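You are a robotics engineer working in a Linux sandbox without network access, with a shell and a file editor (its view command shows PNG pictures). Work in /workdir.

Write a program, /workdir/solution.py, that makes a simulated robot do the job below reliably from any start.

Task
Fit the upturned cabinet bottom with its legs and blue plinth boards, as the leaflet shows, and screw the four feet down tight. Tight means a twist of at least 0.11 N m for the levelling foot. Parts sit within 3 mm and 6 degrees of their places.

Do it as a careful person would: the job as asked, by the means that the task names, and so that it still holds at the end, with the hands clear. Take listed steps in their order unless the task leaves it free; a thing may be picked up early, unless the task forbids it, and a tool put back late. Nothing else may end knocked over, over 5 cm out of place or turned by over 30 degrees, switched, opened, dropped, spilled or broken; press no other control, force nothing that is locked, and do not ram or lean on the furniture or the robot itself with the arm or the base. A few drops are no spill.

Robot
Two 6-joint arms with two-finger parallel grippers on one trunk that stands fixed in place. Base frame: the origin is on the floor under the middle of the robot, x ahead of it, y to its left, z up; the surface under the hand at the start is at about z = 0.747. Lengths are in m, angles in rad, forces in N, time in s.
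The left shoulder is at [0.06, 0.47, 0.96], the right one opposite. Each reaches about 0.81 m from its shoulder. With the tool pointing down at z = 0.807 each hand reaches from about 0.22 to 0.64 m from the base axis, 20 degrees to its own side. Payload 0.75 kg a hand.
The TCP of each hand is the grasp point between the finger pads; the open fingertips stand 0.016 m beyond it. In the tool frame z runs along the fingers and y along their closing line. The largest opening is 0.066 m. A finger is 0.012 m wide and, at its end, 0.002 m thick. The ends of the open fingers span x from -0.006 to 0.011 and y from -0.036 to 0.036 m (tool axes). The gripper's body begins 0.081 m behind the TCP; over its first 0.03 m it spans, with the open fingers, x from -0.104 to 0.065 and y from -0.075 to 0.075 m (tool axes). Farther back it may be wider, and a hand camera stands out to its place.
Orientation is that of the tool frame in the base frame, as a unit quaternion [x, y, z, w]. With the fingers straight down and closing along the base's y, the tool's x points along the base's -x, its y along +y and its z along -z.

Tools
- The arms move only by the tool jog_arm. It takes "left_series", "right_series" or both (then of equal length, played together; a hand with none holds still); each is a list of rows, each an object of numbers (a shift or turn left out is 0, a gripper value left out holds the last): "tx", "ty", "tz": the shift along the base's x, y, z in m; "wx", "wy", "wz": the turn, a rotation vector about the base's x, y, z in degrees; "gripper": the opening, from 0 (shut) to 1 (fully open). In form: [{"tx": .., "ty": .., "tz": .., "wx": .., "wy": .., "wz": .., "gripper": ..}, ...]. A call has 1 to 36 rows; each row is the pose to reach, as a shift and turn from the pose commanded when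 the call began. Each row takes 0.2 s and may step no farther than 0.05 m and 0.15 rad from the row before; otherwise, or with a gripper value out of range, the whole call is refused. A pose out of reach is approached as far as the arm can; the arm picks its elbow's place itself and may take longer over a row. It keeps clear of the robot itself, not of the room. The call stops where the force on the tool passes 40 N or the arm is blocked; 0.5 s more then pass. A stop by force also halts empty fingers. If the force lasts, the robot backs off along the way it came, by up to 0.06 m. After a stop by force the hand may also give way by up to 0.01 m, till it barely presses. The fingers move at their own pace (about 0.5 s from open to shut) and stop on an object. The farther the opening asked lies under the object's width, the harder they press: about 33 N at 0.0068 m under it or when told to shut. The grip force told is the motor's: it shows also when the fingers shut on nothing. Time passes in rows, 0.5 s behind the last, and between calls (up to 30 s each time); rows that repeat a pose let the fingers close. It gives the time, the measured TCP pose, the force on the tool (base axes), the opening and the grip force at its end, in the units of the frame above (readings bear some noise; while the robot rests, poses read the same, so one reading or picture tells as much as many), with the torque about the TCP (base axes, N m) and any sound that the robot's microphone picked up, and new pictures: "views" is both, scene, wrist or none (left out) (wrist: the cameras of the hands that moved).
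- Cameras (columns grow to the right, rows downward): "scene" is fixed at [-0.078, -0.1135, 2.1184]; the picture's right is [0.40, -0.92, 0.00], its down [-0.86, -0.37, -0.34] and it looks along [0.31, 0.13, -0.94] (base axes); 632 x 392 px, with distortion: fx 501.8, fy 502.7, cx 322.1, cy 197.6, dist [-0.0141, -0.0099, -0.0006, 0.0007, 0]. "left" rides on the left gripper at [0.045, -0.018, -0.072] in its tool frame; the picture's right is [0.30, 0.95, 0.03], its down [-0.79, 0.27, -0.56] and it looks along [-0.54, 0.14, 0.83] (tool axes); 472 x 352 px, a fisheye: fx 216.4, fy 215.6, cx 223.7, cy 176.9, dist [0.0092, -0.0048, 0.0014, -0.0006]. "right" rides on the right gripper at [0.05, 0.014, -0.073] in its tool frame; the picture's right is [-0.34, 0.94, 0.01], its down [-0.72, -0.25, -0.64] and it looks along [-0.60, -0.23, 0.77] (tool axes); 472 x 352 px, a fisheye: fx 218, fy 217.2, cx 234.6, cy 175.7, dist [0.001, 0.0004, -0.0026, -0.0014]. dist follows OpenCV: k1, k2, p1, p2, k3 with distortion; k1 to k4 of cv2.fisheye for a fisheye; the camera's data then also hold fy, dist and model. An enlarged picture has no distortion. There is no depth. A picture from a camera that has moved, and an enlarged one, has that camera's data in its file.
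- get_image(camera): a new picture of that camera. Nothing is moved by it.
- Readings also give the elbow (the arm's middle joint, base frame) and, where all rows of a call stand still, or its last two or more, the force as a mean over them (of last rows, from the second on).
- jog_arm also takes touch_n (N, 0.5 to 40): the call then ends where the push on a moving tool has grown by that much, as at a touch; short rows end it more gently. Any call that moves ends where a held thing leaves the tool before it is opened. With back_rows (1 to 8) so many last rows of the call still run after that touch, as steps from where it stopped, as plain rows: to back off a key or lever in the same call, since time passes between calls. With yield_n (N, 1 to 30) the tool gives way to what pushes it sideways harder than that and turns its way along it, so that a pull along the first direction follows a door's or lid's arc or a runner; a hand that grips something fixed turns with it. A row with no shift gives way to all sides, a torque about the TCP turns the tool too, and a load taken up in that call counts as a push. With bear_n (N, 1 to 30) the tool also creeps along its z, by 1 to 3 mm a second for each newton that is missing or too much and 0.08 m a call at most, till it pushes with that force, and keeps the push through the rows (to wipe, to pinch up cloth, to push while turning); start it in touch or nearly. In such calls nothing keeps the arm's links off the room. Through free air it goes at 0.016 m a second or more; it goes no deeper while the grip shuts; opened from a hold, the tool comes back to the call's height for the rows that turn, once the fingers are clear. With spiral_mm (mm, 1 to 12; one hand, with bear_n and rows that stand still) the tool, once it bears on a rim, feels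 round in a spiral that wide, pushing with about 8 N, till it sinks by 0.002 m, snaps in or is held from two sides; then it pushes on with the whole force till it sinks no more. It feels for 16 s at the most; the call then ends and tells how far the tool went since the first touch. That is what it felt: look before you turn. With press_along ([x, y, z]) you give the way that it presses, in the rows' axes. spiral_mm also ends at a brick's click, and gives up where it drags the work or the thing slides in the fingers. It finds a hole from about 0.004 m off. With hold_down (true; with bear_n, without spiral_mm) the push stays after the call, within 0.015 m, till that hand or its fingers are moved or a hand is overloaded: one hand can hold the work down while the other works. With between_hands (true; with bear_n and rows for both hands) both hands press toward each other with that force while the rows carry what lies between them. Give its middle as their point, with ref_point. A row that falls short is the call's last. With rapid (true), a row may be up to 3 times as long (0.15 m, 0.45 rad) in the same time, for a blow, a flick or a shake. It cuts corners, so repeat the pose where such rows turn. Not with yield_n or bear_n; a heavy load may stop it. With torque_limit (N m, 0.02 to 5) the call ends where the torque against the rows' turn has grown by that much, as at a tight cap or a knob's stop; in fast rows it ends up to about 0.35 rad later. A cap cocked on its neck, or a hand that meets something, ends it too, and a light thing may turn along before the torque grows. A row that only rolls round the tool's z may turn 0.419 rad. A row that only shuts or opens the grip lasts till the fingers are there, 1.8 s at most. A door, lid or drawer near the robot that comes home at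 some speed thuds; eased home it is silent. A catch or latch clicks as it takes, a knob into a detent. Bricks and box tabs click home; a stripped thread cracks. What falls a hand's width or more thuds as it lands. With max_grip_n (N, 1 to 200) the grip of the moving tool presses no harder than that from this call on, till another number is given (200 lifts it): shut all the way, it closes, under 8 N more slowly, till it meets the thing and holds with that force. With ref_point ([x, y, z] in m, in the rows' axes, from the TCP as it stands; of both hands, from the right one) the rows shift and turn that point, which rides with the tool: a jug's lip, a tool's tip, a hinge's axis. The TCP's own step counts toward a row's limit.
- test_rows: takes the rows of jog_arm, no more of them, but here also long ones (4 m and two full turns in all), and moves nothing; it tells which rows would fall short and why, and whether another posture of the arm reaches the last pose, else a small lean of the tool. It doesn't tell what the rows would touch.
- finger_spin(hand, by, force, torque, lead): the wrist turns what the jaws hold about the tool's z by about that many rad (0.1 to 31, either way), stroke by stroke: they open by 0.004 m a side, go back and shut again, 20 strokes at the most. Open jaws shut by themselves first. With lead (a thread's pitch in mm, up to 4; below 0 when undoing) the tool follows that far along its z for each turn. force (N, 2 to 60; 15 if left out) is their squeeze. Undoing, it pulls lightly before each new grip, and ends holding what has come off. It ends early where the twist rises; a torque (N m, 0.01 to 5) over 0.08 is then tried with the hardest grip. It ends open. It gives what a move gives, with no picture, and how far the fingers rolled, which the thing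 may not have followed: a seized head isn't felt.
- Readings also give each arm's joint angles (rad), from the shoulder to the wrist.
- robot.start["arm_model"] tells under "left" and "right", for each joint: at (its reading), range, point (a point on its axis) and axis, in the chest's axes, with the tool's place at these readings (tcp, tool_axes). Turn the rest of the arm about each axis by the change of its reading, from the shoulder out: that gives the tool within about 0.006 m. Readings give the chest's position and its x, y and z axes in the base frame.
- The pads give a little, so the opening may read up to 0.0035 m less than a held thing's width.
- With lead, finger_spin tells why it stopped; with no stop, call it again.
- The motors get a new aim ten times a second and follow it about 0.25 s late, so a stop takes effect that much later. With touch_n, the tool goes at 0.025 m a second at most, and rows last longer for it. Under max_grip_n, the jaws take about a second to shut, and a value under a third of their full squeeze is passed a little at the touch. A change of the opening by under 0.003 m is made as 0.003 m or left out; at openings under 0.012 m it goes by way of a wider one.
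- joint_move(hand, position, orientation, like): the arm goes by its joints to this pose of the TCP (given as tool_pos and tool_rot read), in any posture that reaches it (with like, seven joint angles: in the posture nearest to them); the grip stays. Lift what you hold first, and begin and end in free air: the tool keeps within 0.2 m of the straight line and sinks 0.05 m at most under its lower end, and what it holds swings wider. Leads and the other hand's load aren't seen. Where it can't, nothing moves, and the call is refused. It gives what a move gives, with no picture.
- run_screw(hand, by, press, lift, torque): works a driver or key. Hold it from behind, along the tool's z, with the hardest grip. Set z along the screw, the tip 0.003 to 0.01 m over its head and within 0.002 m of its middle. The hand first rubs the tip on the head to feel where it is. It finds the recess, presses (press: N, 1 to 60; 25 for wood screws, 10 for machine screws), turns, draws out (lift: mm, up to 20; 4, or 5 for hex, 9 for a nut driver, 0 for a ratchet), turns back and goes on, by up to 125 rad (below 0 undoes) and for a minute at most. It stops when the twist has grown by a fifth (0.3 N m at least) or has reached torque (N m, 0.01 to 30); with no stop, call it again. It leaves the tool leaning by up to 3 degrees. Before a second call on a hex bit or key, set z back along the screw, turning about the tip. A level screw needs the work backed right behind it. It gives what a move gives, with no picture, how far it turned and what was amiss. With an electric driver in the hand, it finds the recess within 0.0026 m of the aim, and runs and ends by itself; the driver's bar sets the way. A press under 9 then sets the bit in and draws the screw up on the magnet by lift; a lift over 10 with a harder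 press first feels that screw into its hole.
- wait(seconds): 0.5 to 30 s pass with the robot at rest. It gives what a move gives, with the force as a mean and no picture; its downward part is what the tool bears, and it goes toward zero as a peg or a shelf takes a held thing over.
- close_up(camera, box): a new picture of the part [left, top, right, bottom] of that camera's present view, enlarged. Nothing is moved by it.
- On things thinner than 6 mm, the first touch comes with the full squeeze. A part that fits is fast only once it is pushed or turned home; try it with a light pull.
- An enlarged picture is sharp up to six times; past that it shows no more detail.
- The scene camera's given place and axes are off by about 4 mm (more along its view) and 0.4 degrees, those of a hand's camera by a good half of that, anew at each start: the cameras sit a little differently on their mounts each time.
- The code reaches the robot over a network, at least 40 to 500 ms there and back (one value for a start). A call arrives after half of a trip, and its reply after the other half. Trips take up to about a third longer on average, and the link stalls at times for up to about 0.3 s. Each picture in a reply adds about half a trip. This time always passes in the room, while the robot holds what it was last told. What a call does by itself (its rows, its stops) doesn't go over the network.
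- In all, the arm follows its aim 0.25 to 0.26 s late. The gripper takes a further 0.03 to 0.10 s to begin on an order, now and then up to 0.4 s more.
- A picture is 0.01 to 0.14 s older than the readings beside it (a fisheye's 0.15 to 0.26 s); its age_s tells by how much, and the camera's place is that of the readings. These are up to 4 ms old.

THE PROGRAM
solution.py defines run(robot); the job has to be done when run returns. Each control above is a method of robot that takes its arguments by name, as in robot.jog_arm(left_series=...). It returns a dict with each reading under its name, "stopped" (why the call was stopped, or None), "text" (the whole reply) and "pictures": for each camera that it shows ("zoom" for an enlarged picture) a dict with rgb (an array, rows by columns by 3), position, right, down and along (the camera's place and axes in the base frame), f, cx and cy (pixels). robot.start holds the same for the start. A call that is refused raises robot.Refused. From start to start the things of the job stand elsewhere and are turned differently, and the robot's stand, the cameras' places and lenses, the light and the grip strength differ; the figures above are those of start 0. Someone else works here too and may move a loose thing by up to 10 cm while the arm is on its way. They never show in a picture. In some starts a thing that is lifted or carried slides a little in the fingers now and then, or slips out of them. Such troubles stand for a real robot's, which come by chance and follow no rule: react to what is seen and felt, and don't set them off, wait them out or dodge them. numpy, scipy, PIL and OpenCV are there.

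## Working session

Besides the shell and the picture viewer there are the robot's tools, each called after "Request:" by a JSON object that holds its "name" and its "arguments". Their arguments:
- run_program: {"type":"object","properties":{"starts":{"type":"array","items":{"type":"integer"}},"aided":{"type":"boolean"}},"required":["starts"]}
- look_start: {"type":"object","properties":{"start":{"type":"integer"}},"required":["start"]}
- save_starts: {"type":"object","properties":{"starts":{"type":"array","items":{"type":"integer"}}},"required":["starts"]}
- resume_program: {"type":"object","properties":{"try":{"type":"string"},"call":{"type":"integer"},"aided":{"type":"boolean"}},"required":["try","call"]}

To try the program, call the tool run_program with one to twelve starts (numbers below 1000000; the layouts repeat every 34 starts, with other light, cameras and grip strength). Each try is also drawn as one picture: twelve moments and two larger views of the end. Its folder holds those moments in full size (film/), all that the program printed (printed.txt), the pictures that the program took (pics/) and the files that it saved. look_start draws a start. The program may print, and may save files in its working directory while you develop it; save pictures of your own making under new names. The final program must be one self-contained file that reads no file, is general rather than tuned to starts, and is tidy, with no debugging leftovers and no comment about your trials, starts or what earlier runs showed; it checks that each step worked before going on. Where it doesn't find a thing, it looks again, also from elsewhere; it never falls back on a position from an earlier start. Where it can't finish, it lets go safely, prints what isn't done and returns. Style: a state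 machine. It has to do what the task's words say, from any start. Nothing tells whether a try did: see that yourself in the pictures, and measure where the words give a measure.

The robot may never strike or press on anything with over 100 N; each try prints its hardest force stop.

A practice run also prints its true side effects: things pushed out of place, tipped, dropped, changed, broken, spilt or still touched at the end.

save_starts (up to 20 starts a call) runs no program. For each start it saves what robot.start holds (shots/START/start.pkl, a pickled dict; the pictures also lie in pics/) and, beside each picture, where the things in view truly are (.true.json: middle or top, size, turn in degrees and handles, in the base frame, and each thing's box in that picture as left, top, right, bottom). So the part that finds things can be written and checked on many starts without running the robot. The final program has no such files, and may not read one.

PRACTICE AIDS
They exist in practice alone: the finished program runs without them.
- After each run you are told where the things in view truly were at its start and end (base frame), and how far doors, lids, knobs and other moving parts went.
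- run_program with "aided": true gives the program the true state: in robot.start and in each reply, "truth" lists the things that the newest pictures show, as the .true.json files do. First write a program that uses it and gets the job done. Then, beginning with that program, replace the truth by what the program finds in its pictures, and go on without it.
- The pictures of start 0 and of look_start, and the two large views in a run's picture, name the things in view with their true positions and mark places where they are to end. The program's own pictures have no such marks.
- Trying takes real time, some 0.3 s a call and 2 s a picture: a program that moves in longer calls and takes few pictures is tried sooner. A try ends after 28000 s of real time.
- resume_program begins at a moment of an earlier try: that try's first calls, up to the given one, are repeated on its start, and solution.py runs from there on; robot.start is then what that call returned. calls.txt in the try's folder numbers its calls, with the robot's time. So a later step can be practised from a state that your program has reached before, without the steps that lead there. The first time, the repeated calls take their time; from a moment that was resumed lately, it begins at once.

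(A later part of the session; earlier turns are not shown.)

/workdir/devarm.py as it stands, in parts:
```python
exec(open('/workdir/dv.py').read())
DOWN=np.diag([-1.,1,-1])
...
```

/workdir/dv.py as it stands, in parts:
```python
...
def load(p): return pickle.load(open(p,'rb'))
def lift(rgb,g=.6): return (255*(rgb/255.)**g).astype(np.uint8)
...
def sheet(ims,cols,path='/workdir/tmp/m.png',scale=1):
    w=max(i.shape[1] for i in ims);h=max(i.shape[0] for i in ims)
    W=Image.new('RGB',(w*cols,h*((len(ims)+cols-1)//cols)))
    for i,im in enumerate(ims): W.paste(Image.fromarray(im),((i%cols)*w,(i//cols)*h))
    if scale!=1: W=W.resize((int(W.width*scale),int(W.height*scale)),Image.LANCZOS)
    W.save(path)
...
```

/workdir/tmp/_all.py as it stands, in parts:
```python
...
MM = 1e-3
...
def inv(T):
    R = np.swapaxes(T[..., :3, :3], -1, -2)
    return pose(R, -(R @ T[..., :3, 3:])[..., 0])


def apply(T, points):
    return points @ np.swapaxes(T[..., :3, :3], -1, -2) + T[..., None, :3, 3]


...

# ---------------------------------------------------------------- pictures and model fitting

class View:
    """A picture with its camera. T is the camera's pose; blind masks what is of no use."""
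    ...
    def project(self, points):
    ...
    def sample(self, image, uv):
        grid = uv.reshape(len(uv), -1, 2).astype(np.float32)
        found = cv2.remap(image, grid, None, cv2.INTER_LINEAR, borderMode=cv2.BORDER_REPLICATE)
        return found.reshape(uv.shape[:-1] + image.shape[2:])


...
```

Request:
{"name": "run_program", "arguments": {"starts": [8,15,25], "aided": true}}

```text
start 8: the program ran to its end; ended at 309 s after 163 calls; force stops 0; side effects: none; picture: runs/008_start8/film.png
truly, at the start (base frame, m): leg socket middle [0.303, 0.122, 0.787], turned 84.0 degrees; square leg middle [0.28, -0.189, 0.805], turned 84.0 degrees; leg socket middle [0.295, 0.037, 0.787], turned 76.0 degrees; square leg middle [0.344, -0.196, 0.805], turned 84.0 degrees; leg socket middle [0.52, -0.281, 0.786], turned -127.0 degrees; square leg middle [0.54, -0.136, 0.803], turned 24.0 degrees; leg socket middle [0.275, -0.125, 0.787], turned -100.0 degrees; square leg middle [0.545, -0.228, 0.803], turned 111.0 degrees; long plinth board middle [0.427, 0.186, 0.803], turned -11.0 degrees; short plinth board middle [0.293, -0.328, 0.803], turned 174.0 degrees; long plinth board middle [0.426, 0.287, 0.803], turned -5.0 degrees; short plinth board middle [0.459, -0.346, 0.803], turned 174.0 degrees; levelling foot middle [0.273, -0.26, 0.785], turned -149.0 degrees; levelling foot middle [0.337, -0.266, 0.785], turned 115.0 degrees; levelling foot middle [0.402, -0.273, 0.785], turned 90.0 degrees; levelling foot middle [0.287, -0.031, 0.781], turned 132.0 degrees
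truly, at the end (base frame, m): leg socket middle [0.303, 0.122, 0.787], turned 84.0 degrees; square leg middle [0.28, -0.189, 0.805], turned 84.0 degrees; leg socket middle [0.295, 0.037, 0.787], turned 76.0 degrees; square leg middle [0.344, -0.196, 0.805], turned 84.0 degrees; leg socket middle [0.52, -0.281, 0.786], turned -127.0 degrees; square leg middle [0.54, -0.136, 0.803], turned 24.0 degrees; leg socket middle [0.275, -0.125, 0.787], turned -100.0 degrees; square leg middle [0.545, -0.228, 0.803], turned 111.0 degrees; long plinth board middle [0.427, 0.186, 0.803], turned -11.0 degrees; short plinth board middle [0.293, -0.328, 0.803], turned 174.0 degrees; long plinth board middle [0.426, 0.287, 0.803], turned -5.0 degrees; short plinth board middle [0.459, -0.346, 0.803], turned 174.0 degrees; levelling foot middle [0.273, -0.26, 0.785], turned -149.0 degrees; levelling foot middle [0.337, -0.266, 0.785], turned 115.0 degrees; levelling foot middle [0.402, -0.273, 0.785], turned 90.0 degrees; levelling foot middle [0.287, -0.031, 0.781], turned 132.0 degrees

start 15: the program ran to its end; ended at 343 s after 162 calls; force stops 0; side effects: none; picture: runs/008_start15/film.png
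truly, at the start (base frame, m): leg socket middle [0.301, 0.12, 0.786], turned 86.0 degrees; square leg middle [0.29, -0.18, 0.803], turned -95.0 degrees; leg socket middle [0.296, 0.047, 0.786], turned -108.0 degrees; square leg middle [0.349, -0.149, 0.801], turned 177.0 degrees; leg socket middle [0.291, -0.027, 0.786], turned 86.0 degrees; square leg middle [0.579, -0.146, 0.789], turned 86.0 degrees; leg socket middle [0.29, -0.091, 0.786], turned 92.0 degrees; square leg middle [0.531, -0.235, 0.801], turned 15.0 degrees; long plinth board middle [0.429, 0.189, 0.801], turned -10.0 degrees; short plinth board middle [0.313, -0.314, 0.801], turned 176.0 degrees; long plinth board middle [0.409, 0.429, 0.778], turned 26.0 degrees; short plinth board middle [0.466, -0.325, 0.801], turned 176.0 degrees; levelling foot middle [0.418, -0.373, 0.769], turned 92.0 degrees; levelling foot middle [0.31, -0.37, 0.769], turned 158.0 degrees; levelling foot middle [0.409, -0.256, 0.784], turned -123.0 degrees; levelling foot middle [0.472, -0.26, 0.784], turned -58.0 degrees
truly, at the end (base frame, m): leg socket middle [0.301, 0.12, 0.786], turned 86.0 degrees; square leg middle [0.29, -0.18, 0.803], turned -95.0 degrees; leg socket middle [0.296, 0.047, 0.786], turned -108.0 degrees; square leg middle [0.349, -0.149, 0.801], turned 177.0 degrees; leg socket middle [0.291, -0.027, 0.786], turned 86.0 degrees; square leg middle [0.579, -0.146, 0.789], turned 86.0 degrees; leg socket middle [0.29, -0.091, 0.786], turned 92.0 degrees; square leg middle [0.531, -0.235, 0.801], turned 15.0 degrees; long plinth board middle [0.429, 0.189, 0.801], turned -10.0 degrees; short plinth board middle [0.313, -0.314, 0.801], turned 176.0 degrees; long plinth board middle [0.409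, 0.429, 0.778], turned 26.0 degrees; short plinth board middle [0.466, -0.325, 0.801], turned 176.0 degrees; levelling foot middle [0.418, -0.373, 0.769], turned 92.0 degrees; levelling foot middle [0.31, -0.37, 0.769], turned 158.0 degrees; levelling foot middle [0.409, -0.256, 0.784], turned -123.0 degrees; levelling foot middle [0.472, -0.26, 0.784], turned -58.0 degrees

start 25: the program ran to its end; ended at 306 s after 161 calls; force stops 0; side effects: none; picture: runs/008_start25/film.png
truly, at the start (base frame, m): leg socket middle [0.286, 0.158, 0.786], turned -44.0 degrees; square leg middle [0.258, -0.139, 0.803], turned 179.0 degrees; leg socket middle [0.269, 0.07, 0.786], turned 76.0 degrees; square leg middle [0.319, -0.144, 0.803], turned 85.0 degrees; leg socket middle [0.263, 0.011, 0.786], turned 85.0 degrees; square leg middle [0.489, -0.202, 0.801], turned -38.0 degrees; leg socket middle [0.256, -0.061, 0.786], turned 85.0 degrees; square leg middle [0.512, -0.051, 0.801], turned 18.0 degrees; long plinth board middle [0.388, 0.222, 0.801], turned 175.0 degrees; short plinth board middle [0.278, -0.27, 0.801], turned 175.0 degrees; long plinth board middle [0.406, 0.309, 0.801], turned -10.0 degrees; short plinth board middle [0.428, -0.284, 0.801], turned 175.0 degrees; levelling foot middle [0.252, -0.205, 0.785], turned -155.0 degrees; levelling foot middle [0.313, -0.21, 0.785], turned -98.0 degrees; levelling foot middle [0.47, -0.348, 0.77], turned -4.0 degrees; levelling foot middle [0.434, -0.221, 0.785], turned -51.0 degrees
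truly, at the end (base frame, m): leg socket middle [0.286, 0.158, 0.786], turned -44.0 degrees; square leg middle [0.258, -0.139, 0.803], turned 179.0 degrees; leg socket middle [0.269, 0.07, 0.786], turned 76.0 degrees; square leg middle [0.319, -0.144, 0.803], turned 85.0 degrees; leg socket middle [0.263, 0.011, 0.786], turned 85.0 degrees; square leg middle [0.489, -0.202, 0.801], turned -38.0 degrees; leg socket middle [0.256, -0.061, 0.786], turned 85.0 degrees; square leg middle [0.512, -0.051, 0.801], turned 18.0 degrees; long plinth board middle [0.388, 0.222, 0.801], turned 175.0 degrees; short plinth board middle [0.278, -0.27, 0.801], turned 175.0 degrees; long plinth board middle [0.406, 0.309, 0.801], turned -10.0 degrees; short plinth board middle [0.428, -0.284, 0.801], turned 175.0 degrees; levelling foot middle [0.252, -0.205, 0.785], turned -155.0 degrees; levelling foot middle [0.313, -0.21, 0.785], turned -98.0 degrees; levelling foot middle [0.47, -0.348, 0.77], turned -4.0 degrees; levelling foot middle [0.434, -0.221, 0.785], turned -51.0 degrees
```

```bash
cd /workdir; cat > tmp/g1.py <<'E'
exec(open('/workdir/dv.py').read())
L=load('runs/008_start15/log.pkl')
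ims=[]
G=[r for n,t,k,r in L if t=='grip']
for r,(ax,off) in zip(G[:3],((1,0),(1,0),(0,0))):
    v=View(r['pictures']['zoom']); T=r['T']['left']
    a=np.arange(-130,130,.4)*MM; z=np.arange(-230,40,.4)*MM
    P=np.zeros((len(z),len(a),3)); P[...,2]=z[:,None]; P[...,ax]=a[None]
    im=lift(v.sample(v.rgb,v.project(apply(T,P.reshape(-1,3))).reshape(len(z),len(a),2)),.55).copy()
    for i in range(-120,130,20):
        u=int((i+130)/.4); im[::4,u]=(255,0,0); cv2.putText(im,str(i),(u-12,12),0,.4,(255,255,0))
    for i in range(-220,40,20):
        u=int((i+230)/.4); im[u,::4]=(255,0,0); cv2.putText(im,str(i),(0,u),0,.4,(255,255,0))
    ims.append(im); print(inv(T)@np.r_[v.eye,1], r['T']['left'][:3,3])
sheet(ims,3)
E
python3 tmp/g1.py
```

```text
[-0.72 -0.41 -0.35  1.  ] [0.44 0.1  1.04]
[-0.72 -0.4  -0.35  1.  ] [0.43 0.09 1.04]
[ 0.74  0.13 -0.49  1.  ] [0.43 0.1  1.03]
```

View /workdir/tmp/m.png

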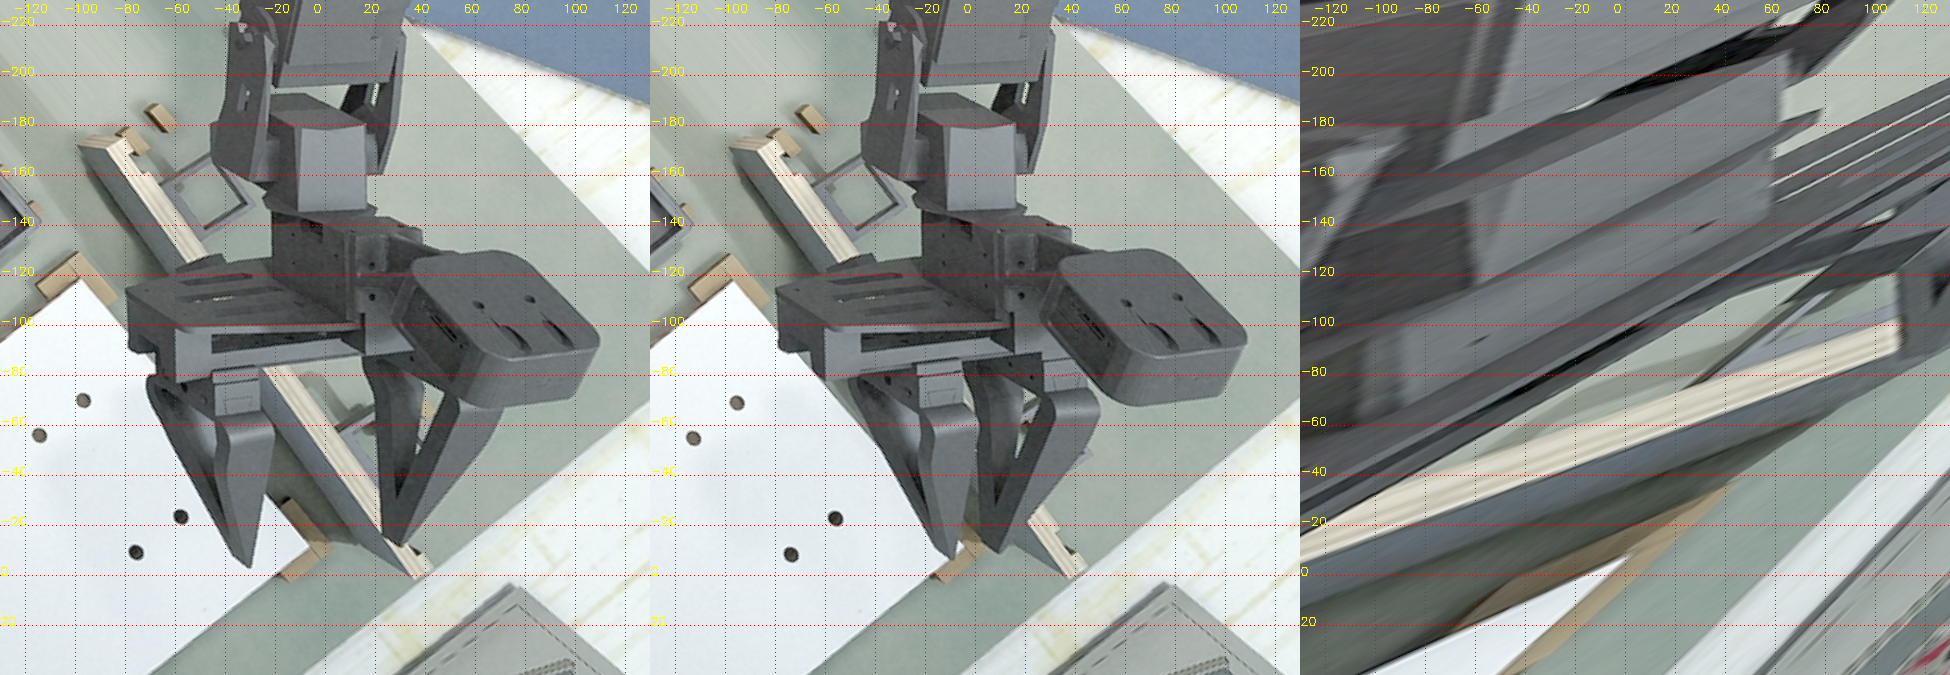

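```bash
cd /workdir; ls; ls src runs tmp; wc -l src/*.py dv.py devarm.py solution.py; cat src/a_geom.py src/b_shapes.py
```

```text
__pycache__
camlib.py
devarm.py
devlib.py
dv.py
pics
runs
shots
solution.py
src
start0
tmp
tr.py
runs:
002_start1
003_start6
005_start6
006_start6
007_start17
007_start20
007_start30
008_start15
008_start25
008_start8

src:
a_geom.py
b_shapes.py
c_vision.py
d_kin.py

tmp:
_all.py
e1.py
e2.py
e3.py
f1.py
f2.py
f3.py
g1.py
g17.png
g20.png
g30.png
inst.pkl
k1.py
m.png
pnp.pkl
s0.png
s1.png
shape0.py
  160 src/a_geom.py
  169 src/b_shapes.py
  216 src/c_vision.py
   59 src/d_kin.py
   27 dv.py
   35 devarm.py
   37 solution.py
  703 total
import itertools

import cv2
import numpy as np
from scipy.optimize import least_squares
from scipy.spatial.transform import Rotation

MM = 1e-3
DEG = np.pi / 180
X, Y, Z = np.eye(3)


# ---------------------------------------------------------------- geometry

def rot(vector):
    return Rotation.from_rotvec(vector).as_matrix()


def rotvec(matrix):
    return Rotation.from_matrix(matrix).as_rotvec()


def norm(v):
    return np.linalg.norm(v, axis=-1)


def unit(v):
    return v / (norm(v)[..., None] + 1e-12)


def pose(R=np.eye(3), t=(0, 0, 0)):
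    """Rigid transform(s) as 4 x 4 matrices."""
    R, t = np.asarray(R, float), np.asarray(t, float)
    T = np.zeros(np.broadcast_shapes(R.shape[:-2], t.shape[:-1]) + (4, 4))
    T[..., :3, :3], T[..., :3, 3], T[..., 3, 3] = R, t, 1
    return T


def shift(t):
    return pose(t=t)


def turn(vector):
    return pose(rot(vector))


def inv(T):
    R = np.swapaxes(T[..., :3, :3], -1, -2)
    return pose(R, -(R @ T[..., :3, 3:])[..., 0])


def apply(T, points):
    return points @ np.swapaxes(T[..., :3, :3], -1, -2) + T[..., None, :3, 3]


def at(T, point):
    return T[..., :3, :3] @ np.asarray(point, float) + T[..., :3, 3]


def nudge(T, step, pivot=None):
    """T shifted by step[:3] and turned by step[3:] about the pivot (world axes)."""
    step = np.asarray(step, float)
    pivot = T[..., :3, 3] if pivot is None else pivot
    Q = rot(step[..., 3:])
    arm = (Q @ (T[..., :3, 3] - pivot)[..., None])[..., 0]
    return pose(Q @ T[..., :3, :3], pivot + arm + step[..., :3])


def gap(A, B, pivot=None):
    """The step for which nudge(A, step, pivot) is B."""
    pivot = A[:3, 3] if pivot is None else pivot
    D = B @ inv(A)
    return np.r_[at(D, pivot) - pivot, rotvec(D[:3, :3])]


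def skew(v):
    return np.cross(np.eye(3), v)


def angle_between(a, b):
    return np.arccos(np.clip((unit(a) * unit(b)).sum(-1), -1, 1))


def align(a, b):
    """The smallest rotation vector that turns direction a into b."""
    return unit(np.cross(a, b)) * angle_between(a, b)


def heading(v):
    return np.arctan2(v[..., 1], v[..., 0])


def wrap(angle, period=2 * np.pi):
    return (angle + period / 2) % period - period / 2


class Solids:
    """Boxes and upright cylinders, each given by a pose and half sizes."""

    def __init__(self, T=(), half=(), is_round=()):
        self.T = np.reshape(np.asarray(T, float), (-1, 4, 4))
        self.half = np.reshape(np.asarray(half, float), (-1, 3))
        self.is_round = np.asarray(is_round, bool)

    @staticmethod
    def box(low, high, is_round=False):
        low, high = np.asarray(low, float), np.asarray(high, float)
        return Solids(shift((low + high) / 2), abs(high - low) / 2, [is_round])

    def __add__(self, other):
        return Solids(np.r_[self.T, other.T], np.r_[self.half, other.half],
                      np.r_[self.is_round, other.is_round])

    def __len__(self):
        return len(self.half)

    def moved(self, T):
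        return Solids(T @ self.T, self.half, self.is_round)

    def scaled(self, k):
        return Solids(pose(self.T[:, :3, :3], self.T[:, :3, 3] * k), self.half * k, self.is_round)

    def near(self, point, radius):
        keep = self.distances(np.reshape(point, (1, 3)))[:, 0] < radius
        return Solids(self.T[keep], self.half[keep], self.is_round[keep])

    def distances(self, points):
        """Signed distance of every point from every solid."""
        p = apply(inv(self.T), points)
        d = abs(p) - self.half[:, None]
        r = self.is_round
        d[r, :, 0] = np.hypot(p[r, :, 0], p[r, :, 1]) - self.half[r, :1]
        d[r, :, 1] = -1
        return norm(np.maximum(d, 0)) + np.minimum(d.max(-1), 0)

    def distance(self, points):
        if not len(self):
            return np.ones(points.shape[:-1])
        return self.distances(points.reshape(-1, 3)).min(0).reshape(points.shape[:-1])

    def hide(self, eye, points):
        """Which of the points lie behind a solid, as seen from the eye."""
        if not len(self):
            return np.zeros(len(points), bool)
        back = inv(self.T)
        e = apply(back, eye[None])
        d = apply(back, points) - e
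        d[abs(d) < 1e-9] = 1e-9
        h = self.half[:, None]
        a, b = (-h - e) / d, (h - e) / d
        enter, leave = np.minimum(a, b), np.maximum(a, b)
        r = self.is_round
        if r.any():
            dd = (d[r, :, :2] ** 2).sum(-1)
            mid = -(d[r, :, :2] * e[r, :, :2]).sum(-1) / dd
            disc = mid ** 2 - ((e[r, :, :2] ** 2).sum(-1) - h[r, :, 0] ** 2) / dd
            root = np.where(disc > 0, np.sqrt(abs(disc)), -1)
            enter[r, :, :2], leave[r, :, :2] = (mid - root)[..., None], (mid + root)[..., None]
        enter, leave = enter.max(-1), leave.min(-1)
        return ((enter < leave) & (leave > 0) & (enter < 1)).any(0)


# ---------------------------------------------------------------- models of the kit

DARK, GREY, BLUE, PLY, WHITE, ANY = range(6)

# The kit's proportions in millimetres. Its true size is measured at run time.
DIM = dict(
    panel_x=135.15, panel_y=88.2, panel_z=12.0, leg_x=75.0, leg_y=38.15, dowel_x=16.0, hole_r=3.93,
    flange_x=22.95, flange_y=19.98, flange_z=2.8, cup=16.8, cup_in=13.46, cup_z=25.1, floor_z=3.0,
    dowel_r=3.6, dowel_z=11.0,
    leg=12.88, leg_z=69.85, bore_r=8.3,
    foot_r=21.03, lobe=0.62, foot_z=11.8, disc_r=14.73, stem_r=7.0, stem_z=14.1,
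    long_x=126.75, board=5.98, board_z=69.7, groove_x=112.1, groove=6.5, groove_y=2.1,
    collar_y=30.08, collar=17.18, collar_in=13.91, collar_low=37.9, collar_high=49.6,
    short_x=64.95)
LOBES = 14


class Shape:
    """A rigid model: its solids, points along its edges and points on its faces.

    An edge row holds point, tangent, the normals of the two faces and whether it
    only shows as an outline. A face row holds point, normal and material."""

    def __init__(self, solids=Solids(), edges=np.zeros((0, 13)), faces=np.zeros((0, 7))):
        self.solids, self.edges, self.faces = solids, edges, faces

    def __add__(self, other):
        return Shape(self.solids + other.solids, np.r_[self.edges, other.edges],
                     np.r_[self.faces, other.faces])

    def moved(self, T):
        edges, faces = self.edges.copy(), self.faces.copy()
        for rows, count in ((edges, 4), (faces, 2)):
            for i in range(count):
                rows[:, 3 * i:3 * i + 3] = rows[:, 3 * i:3 * i + 3] @ T[:3, :3].T
            rows[:, :3] += T[:3, 3]
        return Shape(self.solids.moved(T), edges, faces)

    def scaled(self, k):
        edges, faces = self.edges.copy(), self.faces.copy()
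        edges[:, :3] *= k
        faces[:, :3] *= k
        return Shape(self.solids.scaled(k), edges, faces)

    def fused(self):
        """Without the edges and faces that vanish where the solids meet."""
        p, a, b = self.edges[:, :3], self.edges[:, 6:9], self.edges[:, 9:12]
        filled = [self.solids.distance(p + 0.2 * (i * a + j * b)) < 0
                  for i, j in ((1, 1), (1, -1), (-1, 1))]
        square = abs(a).max(1) * abs(b).max(1) - abs((a * b).sum(1)) > 0.999
        keep = ~square | ~np.any(filled, 0)
        free = self.solids.distance(self.faces[:, :3] + 0.3 * self.faces[:, 3:6]) > 0
        return Shape(self.solids, self.edges[keep], self.faces[free])

    @property
    def middle(self):
        return (self.faces[:, :3].min(0) + self.faces[:, :3].max(0)) / 2

    @property
    def points(self):
        return np.r_[self.edges[:, :3], self.faces[:, :3]]


def rows_of(*columns):
    count = len(columns[0])
    return np.hstack([np.broadcast_to(np.asarray(c, float), (count, np.shape(c)[-1] if np.ndim(c) else 1))
                      for c in columns])


def spaced(a, b, pitch):
    n = max(1, round(abs(b - a) / pitch))
    return a + (b - a) * (np.arange(n) + 0.5) / n


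def block(low, high, paint, pitch=2.3):
    """A box; paint gives one material, or those of its -x, +x, -y, +y, -z and +z faces."""
    ends = np.sort([low, high], 0).T
    paint = np.broadcast_to(paint, 6)
    axes = np.eye(3)
    edges, faces = [], []
    for i, j, k in ((0, 1, 2), (1, 2, 0), (2, 0, 1)):
        for a, b in itertools.product((0, 1), repeat=2):
            p = np.outer(spaced(*ends[i], pitch), axes[i]) + ends[j, a] * axes[j] + ends[k, b] * axes[k]
            edges.append(rows_of(p, axes[i], (2 * a - 1) * axes[j], (2 * b - 1) * axes[k], 0))
        for a in (0, 1):
            p = np.array([ends[i, a] * axes[i] + u * axes[j] + v * axes[k]
                          for u in spaced(*ends[j], 2.4 * pitch) for v in spaced(*ends[k], 2.4 * pitch)])
            faces.append(rows_of(p, (2 * a - 1) * axes[i], paint[2 * i + a]))
    return Shape(Solids.box(low, high), np.vstack(edges), np.vstack(faces))


def frame(centre, outer, inner, z0, z1, paint):
    """Four walls round a square opening."""
    walls = Shape()
    for s in (-1, 1):
        walls += block((s * inner, -outer, z0), (s * outer, outer, z1), paint)
        walls += block((-inner, s * inner, z0), (inner, s * outer, z1), paint)
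    return walls.moved(shift(centre))


def outline(radius, count):
    """Points, tangents and outward normals of a closed curve round the z axis."""
    a = (np.arange(count) + 0.5) * 2 * np.pi / count

    def curve(t):
        return np.c_[np.cos(t), np.sin(t), 0 * t] * np.reshape(radius(t) if callable(radius) else radius, (-1, 1))
    tangent = unit(curve(a + 1e-4) - curve(a - 1e-4))
    return curve(a), tangent, np.cross(tangent, Z)


def circle(radius, z, count=24):
    """The edge of a hole or of a patch in a face that looks up."""
    p, tangent, _ = outline(radius, count)
    return Shape(edges=rows_of(p + z * Z, tangent, Z, Z, 0))


def patch(radii, z, normal, paint):
    p = np.vstack([outline(r, max(3, round(1.3 * r)))[0] for r in radii])
    return Shape(faces=rows_of(p + z * Z, normal, paint))


def drum(radius, core, z0, z1, count, rims):
    """The dark side of a cylinder, with a rim at the ends named in rims (-1, 1)."""
    p, tangent, normal = outline(radius, count)
    edges = [rows_of(p + (z1 if s > 0 else z0) * Z, tangent, normal, s * Z, 0) for s in rims]
    before, after = unit(normal + np.roll(normal, 1, 0)), unit(normal + np.roll(normal, -1, 0))
    edges += [rows_of(p + z * Z, Z, before, after, 1) for z in spaced(z0, z1, 2.3)]
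    faces = [rows_of(p[::3] + z * Z, normal[::3], DARK) for z in spaced(z0, z1, 6)]
    return Shape(Solids.box((-core, -core, z0), (core, core, z1), True), np.vstack(edges), np.vstack(faces))


def build_shapes(d):
    """All parts in millimetres, each with its origin on the face that it sits on."""
    panel = block((-d['panel_x'], -d['panel_y'], -d['panel_z']), (d['panel_x'], d['panel_y'], 0),
                  [ANY] * 5 + [WHITE], 4)
    panel.edges = panel.edges[panel.edges[:, 2] > -0.01]
    for i, j, k in itertools.product((-1, 1), repeat=3):
        panel += circle(d['hole_r'], 0, 16).moved(shift((i * d['leg_x'] + k * d['dowel_x'], j * d['leg_y'], 0)))

    socket = block((-d['flange_x'], -d['flange_y'], 0), (d['flange_x'], d['flange_y'], d['flange_z']), DARK)
    socket = (socket + frame((0, 0, 0), d['cup'], d['cup_in'], d['flange_z'], d['cup_z'], DARK)).fused()
    for s in (-1, 1):
        dowel = drum(d['dowel_r'], d['dowel_r'], -d['dowel_z'] + 2, 0, 18, ())
        socket += (dowel + patch([1], -d['dowel_z'], -Z, DARK)).moved(shift(s * d['dowel_x'] * X))

    leg = block((-d['leg'], -d['leg'], 0), (d['leg'], d['leg'], d['leg_z']), GREY)
    leg.faces = leg.faces[(leg.faces[:, 5] < 0.5) | (norm(leg.faces[:, :2]) > d['bore_r'] + 2)]
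    leg += circle(d['bore_r'], d['leg_z'])

    foot = drum(lambda a: d['foot_r'] + d['lobe'] * np.cos(LOBES * a), d['foot_r'] - d['lobe'],
                0, d['foot_z'], 6 * LOBES, (-1, 1))
    foot += drum(d['stem_r'], d['stem_r'], -d['stem_z'], 0, 24, (-1,)) + circle(d['disc_r'], d['foot_z'], 40)
    foot += patch([3, 7, 11], d['foot_z'], Z, GREY) + patch([16], d['foot_z'], Z, DARK)
    foot += patch([11, 16], 0, -Z, DARK) + patch([4], -d['stem_z'], -Z, DARK)

    t, top, paint = d['board'], d['board_z'], [PLY, PLY, BLUE, ANY, PLY, PLY]
    near, far = d['groove_x'] - d['groove'], d['groove_x'] + d['groove']
    long = block((-d['long_x'], -t, 0), (d['long_x'], d['groove_y'], top), paint, 4)
    for x0, x1 in ((-d['long_x'], -far), (-near, near), (far, d['long_x'])):
        long += block((x0, d['groove_y'], 0), (x1, t, top), paint, 4)
    for s in (-1, 1):
        x, y = s * d['leg_x'], d['collar_y']
        long += frame((x, y, 0), d['collar'], d['collar_in'], d['collar_low'], d['collar_high'], DARK)
        long += block((x - d['collar'], t, d['collar_low']), (x + d['collar'], y - d['collar'], d['collar_high']), DARK)

    short = block((-d['short_x'], -t, 0), (d['short_x'], t, top), [PLY, PLY, BLUE, BLUE, PLY, PLY], 3)
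    return dict(panel=panel, socket=socket, leg=leg, foot=foot, long=long.fused(), short=short)
```

```bash
cd /workdir; cat src/c_vision.py src/d_kin.py
```

```text
# ---------------------------------------------------------------- pictures and model fitting

class View:
    """A picture with its camera. T is the camera's pose; blind masks what is of no use."""

    def __init__(self, picture):
        self.rgb = picture['rgb']
        u, _, vt = np.linalg.svd(np.array([picture['right'], picture['down'], picture['along']], float).T)
        self.T = pose(u @ vt, picture['position'])
        self.focal = np.array([picture['f'], picture.get('fy', picture['f'])], float)
        self.centre = np.array([picture['cx'], picture['cy']], float)
        self.fisheye = picture.get('model') == 'fisheye'
        self.dist = picture.get('dist')
        self.size = np.array(self.rgb.shape[1::-1])
        self.tone = cv2.GaussianBlur(self.rgb.astype(np.float32), (0, 0), 0.7)
        self.blind = np.zeros(self.rgb.shape[:2], bool)
        self.fingers = Solids()

    @property
    def eye(self):
        return self.T[:3, 3]

    def _distort(self, xy):
        if self.dist is None:
            return xy
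        r2 = (xy ** 2).sum(-1, keepdims=True)
        if self.fisheye:
            return xy * np.polyval(np.r_[self.dist[::-1], 1], r2)
        k1, k2, p1, p2, k3 = self.dist
        r2 = np.minimum(r2, 1.5)
        swapped = xy[..., ::-1]
        return (xy * np.polyval([k3, k2, k1, 1], r2) + 2 * xy * swapped * [p1, p2]
                + (r2 + 2 * xy ** 2) * [p2, p1])

    def project(self, points):
        p = (points - self.eye) @ self.T[:3, :3]
        if self.fisheye:
            r = norm(p[..., :2]) + 1e-12
            xy = p[..., :2] * (np.minimum(np.arctan2(r, p[..., 2]), 1.7) / r)[..., None]
        else:
            xy = p[..., :2] / np.maximum(p[..., 2:], 1e-4)
        return self.centre + self.focal * self._distort(xy)

    def rays(self, uv):
        seen = (np.asarray(uv, float) - self.centre) / self.focal
        xy = seen
        for _ in range(6):
            xy = xy + seen - self._distort(xy)
        r = norm(xy)[..., None] + 1e-12
        d = (xy * np.sin(r) / r, np.cos(r)) if self.fisheye else (xy, np.ones_like(r))
        return unit(np.concatenate(d, -1)) @ self.T[:3, :3].T

    def on_level(self, uv, z):
        d = self.rays(uv)
        return self.eye + d * ((z - self.eye[2]) / np.minimum(d[..., 2], -1e-3))[..., None]

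    def pixel_size(self, point):
        return norm(point - self.eye) / self.focal[0]

    def usable(self, uv, margin=2):
        inside = ((uv >= margin) & (uv <= self.size - 1 - margin)).all(-1)
        ij = np.clip(np.rint(uv), 0, self.size - 1).astype(int)
        return inside & ~self.blind[ij[..., 1], ij[..., 0]]

    def sample(self, image, uv):
        grid = uv.reshape(len(uv), -1, 2).astype(np.float32)
        found = cv2.remap(image, grid, None, cv2.INTER_LINEAR, borderMode=cv2.BORDER_REPLICATE)
        return found.reshape(uv.shape[:-1] + image.shape[2:])


def seen_edges(shape, T, eye, others=Solids()):
    """Indices of the edge points that face the eye and that nothing hides."""
    e = shape.edges
    sight = unit(at(inv(T), eye) - e[:, :3])
    a, b = (sight * e[:, 6:9]).sum(1), (sight * e[:, 9:12]).sum(1)
    across = abs((sight * e[:, 3:6]).sum(1)) < 0.97
    index = np.flatnonzero(across & np.where(e[:, 12] > 0, a * b < 0, np.maximum(a, b) > 0.05))
    lifted = apply(T, e[index, :3] + 0.3 * MM * (e[index, 6:9] + e[index, 9:12]))
    return index[~(shape.solids.moved(T) + others).hide(eye, lifted)]


def seen_faces(shape, T, eye, others=Solids()):
    f = shape.faces
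    index = np.flatnonzero((unit(at(inv(T), eye) - f[:, :3]) * f[:, 3:6]).sum(1) > 0.2)
    lifted = apply(T, f[index, :3] + 0.3 * MM * f[index, 3:6])
    return index[~(shape.solids.moved(T) + others).hide(eye, lifted)]


def edge_lines(view, edges, T):
    """World points, pixels and unit tangents in the picture of edge rows."""
    points = apply(T, edges[:, :3])
    uv = view.project(points)
    ahead = view.project(points + 1e-4 * edges[:, 3:6] @ np.swapaxes(T[..., :3, :3], -1, -2))
    return points, uv, unit(ahead - uv)


def nearest_edges(view, uv, tangent, reach):
    """How far along its normal each point has an edge of the picture, and how clear that is."""
    normal = tangent[:, ::-1] * [-1, 1]
    count = int(np.ceil(reach)) + 2
    steps = np.arange(-count, count + 1)
    grid = (uv[:, None, None] + normal[:, None, None] * steps[:, None, None]
            + tangent[:, None, None] * np.array([-3, -1.5, 0, 1.5, 3])[:, None])
    tones = view.sample(view.tone, grid)
    across = norm((tones[:, 2:] - tones[:, :-2]).mean(2))
    along = norm(tones[:, 1:-1, 3] - tones[:, 1:-1, 1]) * 2 / 3
    contrast = (np.maximum(across - along, 0) / (tones[:, 1:-1].mean((2, 3)) + 20))[:, 1:-1]
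    clear = contrast ** 2 / (contrast ** 2 + 0.06 ** 2)
    left, mid, right = across[:, :-2], across[:, 1:-1], across[:, 2:]
    offset = steps[2:-2] + np.clip((right - left) / (2 * np.maximum(2 * mid - left - right, 1e-6)), -0.5, 0.5)
    clear = clear * (mid >= left) * (mid > right)
    best = (clear * (1 + contrast) * np.exp(-(offset / reach) ** 2)).argmax(1)[:, None]
    return normal, np.take_along_axis(offset, best, 1)[:, 0], np.take_along_axis(clear, best, 1)[:, 0]


class Fit:
    """A fitted pose with the share of its edges that the pictures bear out."""

    def __init__(self, T, score, count, information):
        self.T, self.score, self.count, self.information = T, score, count, information


def refine(shape, T, views, sigma, others=Solids(), reaches=(6, 4, 3, 2, 1.5, 1.5), prior=None):
    """Gauss-Newton fit of a shape's edges; sigma bounds the step from the prior pose."""
    prior = T if prior is None else prior
    stiffness = np.diag(np.asarray(sigma, float) ** -2)
    middle = shape.middle
    score, count, H = 0.0, 0, stiffness
    for step, reach in enumerate(reaches):
        if step % 3 == 0:
            seen = [shape.edges[seen_edges(shape, T, v.eye, others + v.fingers)] for v in views]
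        pivot = at(T, middle)
        rows = []
        for view, edges in zip(views, seen):
            points, uv, tangent = edge_lines(view, edges, T)
            ok = view.usable(uv)
            if ok.sum() < 3:
                continue
            points, uv = points[ok], uv[ok]
            normal, offset, clear = nearest_edges(view, uv, tangent[ok], reach)
            slope = ((view.project(points[:, None] + 1e-5 * np.eye(3)) - uv[:, None]) * normal[:, None]).sum(2) / 1e-5
            rows.append(np.c_[slope, np.cross(points - pivot, slope), offset, clear])
        if not rows:
            return Fit(T, 0.0, 0, stiffness)
        rows = np.vstack(rows)
        J, offset, clear = rows[:, :6], rows[:, 6], rows[:, 7]
        pull = stiffness @ gap(T, prior, pivot)
        delta = np.zeros(6)
        for width in (reach / 2, reach / 3, reach / 3):
            weight = clear / (1 + ((offset - J @ delta) / width) ** 2) ** 2 / (1 + width ** 2) / 4
            H = J.T @ (J * weight[:, None]) + stiffness
            delta = np.linalg.solve(H, J.T @ (weight * offset) + pull)
        T = nudge(T, delta, pivot)
        score, count = np.mean(clear * np.exp(-0.5 * (offset - J @ delta) ** 2)), len(rows)
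    return Fit(T, score, count, H)


def edge_maps(view, tolerance):
    """For eight directions: how clear an edge running that way is near each pixel."""
    cache = view.__dict__.setdefault('maps', {})
    if tolerance not in cache:
        gx, gy = (cv2.Sobel(np.log(view.tone + 20), cv2.CV_32F, i, 1 - i, scale=0.25) for i in (1, 0))
        xx, xy, yy = (cv2.GaussianBlur((a * b).sum(2), (0, 0), 1.0) for a, b in ((gx, gx), (gx, gy), (gy, gy)))
        power = np.hypot(xx - yy, 2 * xy)
        direction = np.arctan2(2 * xy, xx - yy) / 2 + np.pi / 2
        clear = power / (power + 0.07 ** 2)
        kernel = cv2.getStructuringElement(cv2.MORPH_ELLIPSE, (2 * tolerance + 1,) * 2)
        maps = []
        for i in range(8):
            fit = (clear * np.exp(-(wrap(direction - i * np.pi / 8, np.pi) / 0.35) ** 2)).astype(np.float32)
            fit = cv2.GaussianBlur(cv2.dilate(fit, kernel), (0, 0), 0.3 + tolerance / 2)
            maps.append(np.where(view.blind, np.float32(0.25), fit))
        cache[tolerance] = np.pad(np.stack(maps, -1), ((1, 1), (1, 1), (0, 0)), constant_values=0.25)
    return cache[tolerance]


def edge_votes(view, edges, poses, tolerance):
    """For each pose: the summed response of the edge maps under the edge points."""
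    _, uv, tangent = edge_lines(view, edges, poses)
    ij = (np.clip(np.rint(uv), -1, view.size) + 1).astype(int)
    bins = np.rint(heading(tangent) * 8 / np.pi).astype(int) % 8
    return edge_maps(view, tolerance)[ij[..., 1], ij[..., 0], bins].sum(-1)


def thin(rows, count):
    return rows[np.linspace(0, len(rows) - 1, min(count, len(rows))).astype(int)]


def search(shape, T, views, sigma, others=Solids(), tries=4000, keep=6):
    """The best fit of a shape among poses scattered by sigma round T."""
    rng = np.random.default_rng(0)
    sigma = np.asarray(sigma, float)
    pivot = at(T, shape.middle)
    seen = [thin(shape.edges[seen_edges(shape, T, v.eye, others + v.fingers)], 90) for v in views]
    used = [(v, e) for v, e in zip(views, seen) if len(e) > 3]
    if not used:
        return Fit(T, 0.0, 0, np.diag(sigma ** -2))
    steps = rng.normal(size=(tries, 6))
    for tolerance, spread in ((5, 0.25), (3, 0.1), (2, 0)):
        poses = nudge(T, steps * sigma, pivot)
        votes = sum(edge_votes(v, e, poses, tolerance) for v, e in used) / sum(len(e) for _, e in used)
        order = np.argsort(0.004 * (steps ** 2).sum(1) - votes)
        if spread:
            steps = np.repeat(steps[order[:60]], 25, 0)
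            steps = steps + spread * rng.normal(size=steps.shape)
    marks = thin(shape.edges[:, :3], 12)
    starts, shown = [T], []
    for candidate in poses[order[:400]]:
        uv = views[0].project(apply(candidate, marks))
        if len(starts) <= keep and all(norm(uv - other).mean() > 3 for other in shown):
            starts.append(candidate)
            shown.append(uv)
    fits = [refine(shape, start, views, sigma, others, prior=T) for start in starts]
    return max(fits, key=lambda f: f.score - 0.004 * ((gap(T, f.T, pivot) / sigma) ** 2).sum())


# ---------------------------------------------------------------- the arms' kinematics

class Chain:
    """One arm. Its angles are heading, shoulder lift, elbow bend, forearm roll, wrist bend and spin."""

    def __init__(self, model, chest):
        points = np.array(model['point']) + chest
        self.shoulder = points[1]
        self.upper = norm(points[3] - points[1])
        self.fore = norm(points[5] - points[3])
        self.hand = norm(np.array(model['tcp']) + chest - points[5])
        self.reach = self.upper + self.fore - 6 * MM
        self.low = np.array([-2.6, -0.6, 0.0, -1.9, 0.3, -2.95])
        self.high = np.array([2.6, 2.6, 2.6, 1.9, 2.1, 2.95])

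    def wrist(self, T):
        return T[..., :3, 3] - self.hand * T[..., :3, 2]

    def angles(self, T):
        """Inverse kinematics with the elbow up; a pose out of reach gets the stretched arm."""
        w = self.wrist(T) - self.shoulder
        a, b = self.upper, self.fore
        d = np.clip(norm(w), 0.05, a + b - 1e-6)
        head = heading(w)
        bend = np.arccos((d * d - a * a - b * b) / (2 * a * b))
        lift = np.arctan2(w[..., 2], norm(w[..., :2])) + np.arctan2(b * np.sin(bend), a + b * np.cos(bend))
        forearm = rot(head[..., None] * Z) @ rot((bend - lift)[..., None] * Y)
        M = np.swapaxes(forearm, -1, -2) @ T[..., :3, :3]
        pitch = np.arccos(np.clip(M[..., 0, 2], -1, 1))
        roll = np.arctan2(M[..., 1, 2], -M[..., 2, 2])
        spin = np.arctan2(M[..., 0, 1], -M[..., 0, 0])
        return np.stack([head, lift, bend, roll, pitch, spin], -1)

    def links(self, q):
        """The frames at the six joints, their axes, and the tool's pose."""
        q = np.asarray(q, float)
        frames, axes = [], []
        T = shift(self.shoulder)
        for i, (length, axis) in enumerate(((0, Z), (0, -Y), (self.upper, Y), (self.fore, X), (0, Y), (0, X))):
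            T = T @ shift(length * X) @ turn(q[..., i, None] * axis)
            frames.append(T)
            axes.append(T[..., :3, :3] @ axis)
        return np.stack(frames, -3), np.stack(axes, -2), T @ shift(self.hand * X) @ turn(np.pi / 2 * Y)

    def tool(self, q):
        return self.links(q)[2]

    def jacobian(self, q):
        frames, axes, T = self.links(q)
        return np.c_[np.cross(axes, T[:3, 3] - frames[:, :3, 3]), axes].T

    def slack(self, T):
        """How far, in metres of reach, a pose lies inside what the arm can do."""
        q = self.angles(T)
        limits = 0.2 * np.minimum(q - self.low, self.high - q)[..., [0, 1, 3, 4, 5]].min(-1)
        distance = norm(self.wrist(T) - self.shoulder)
        return np.minimum(np.minimum(self.reach - distance, distance - 0.2), limits)
```

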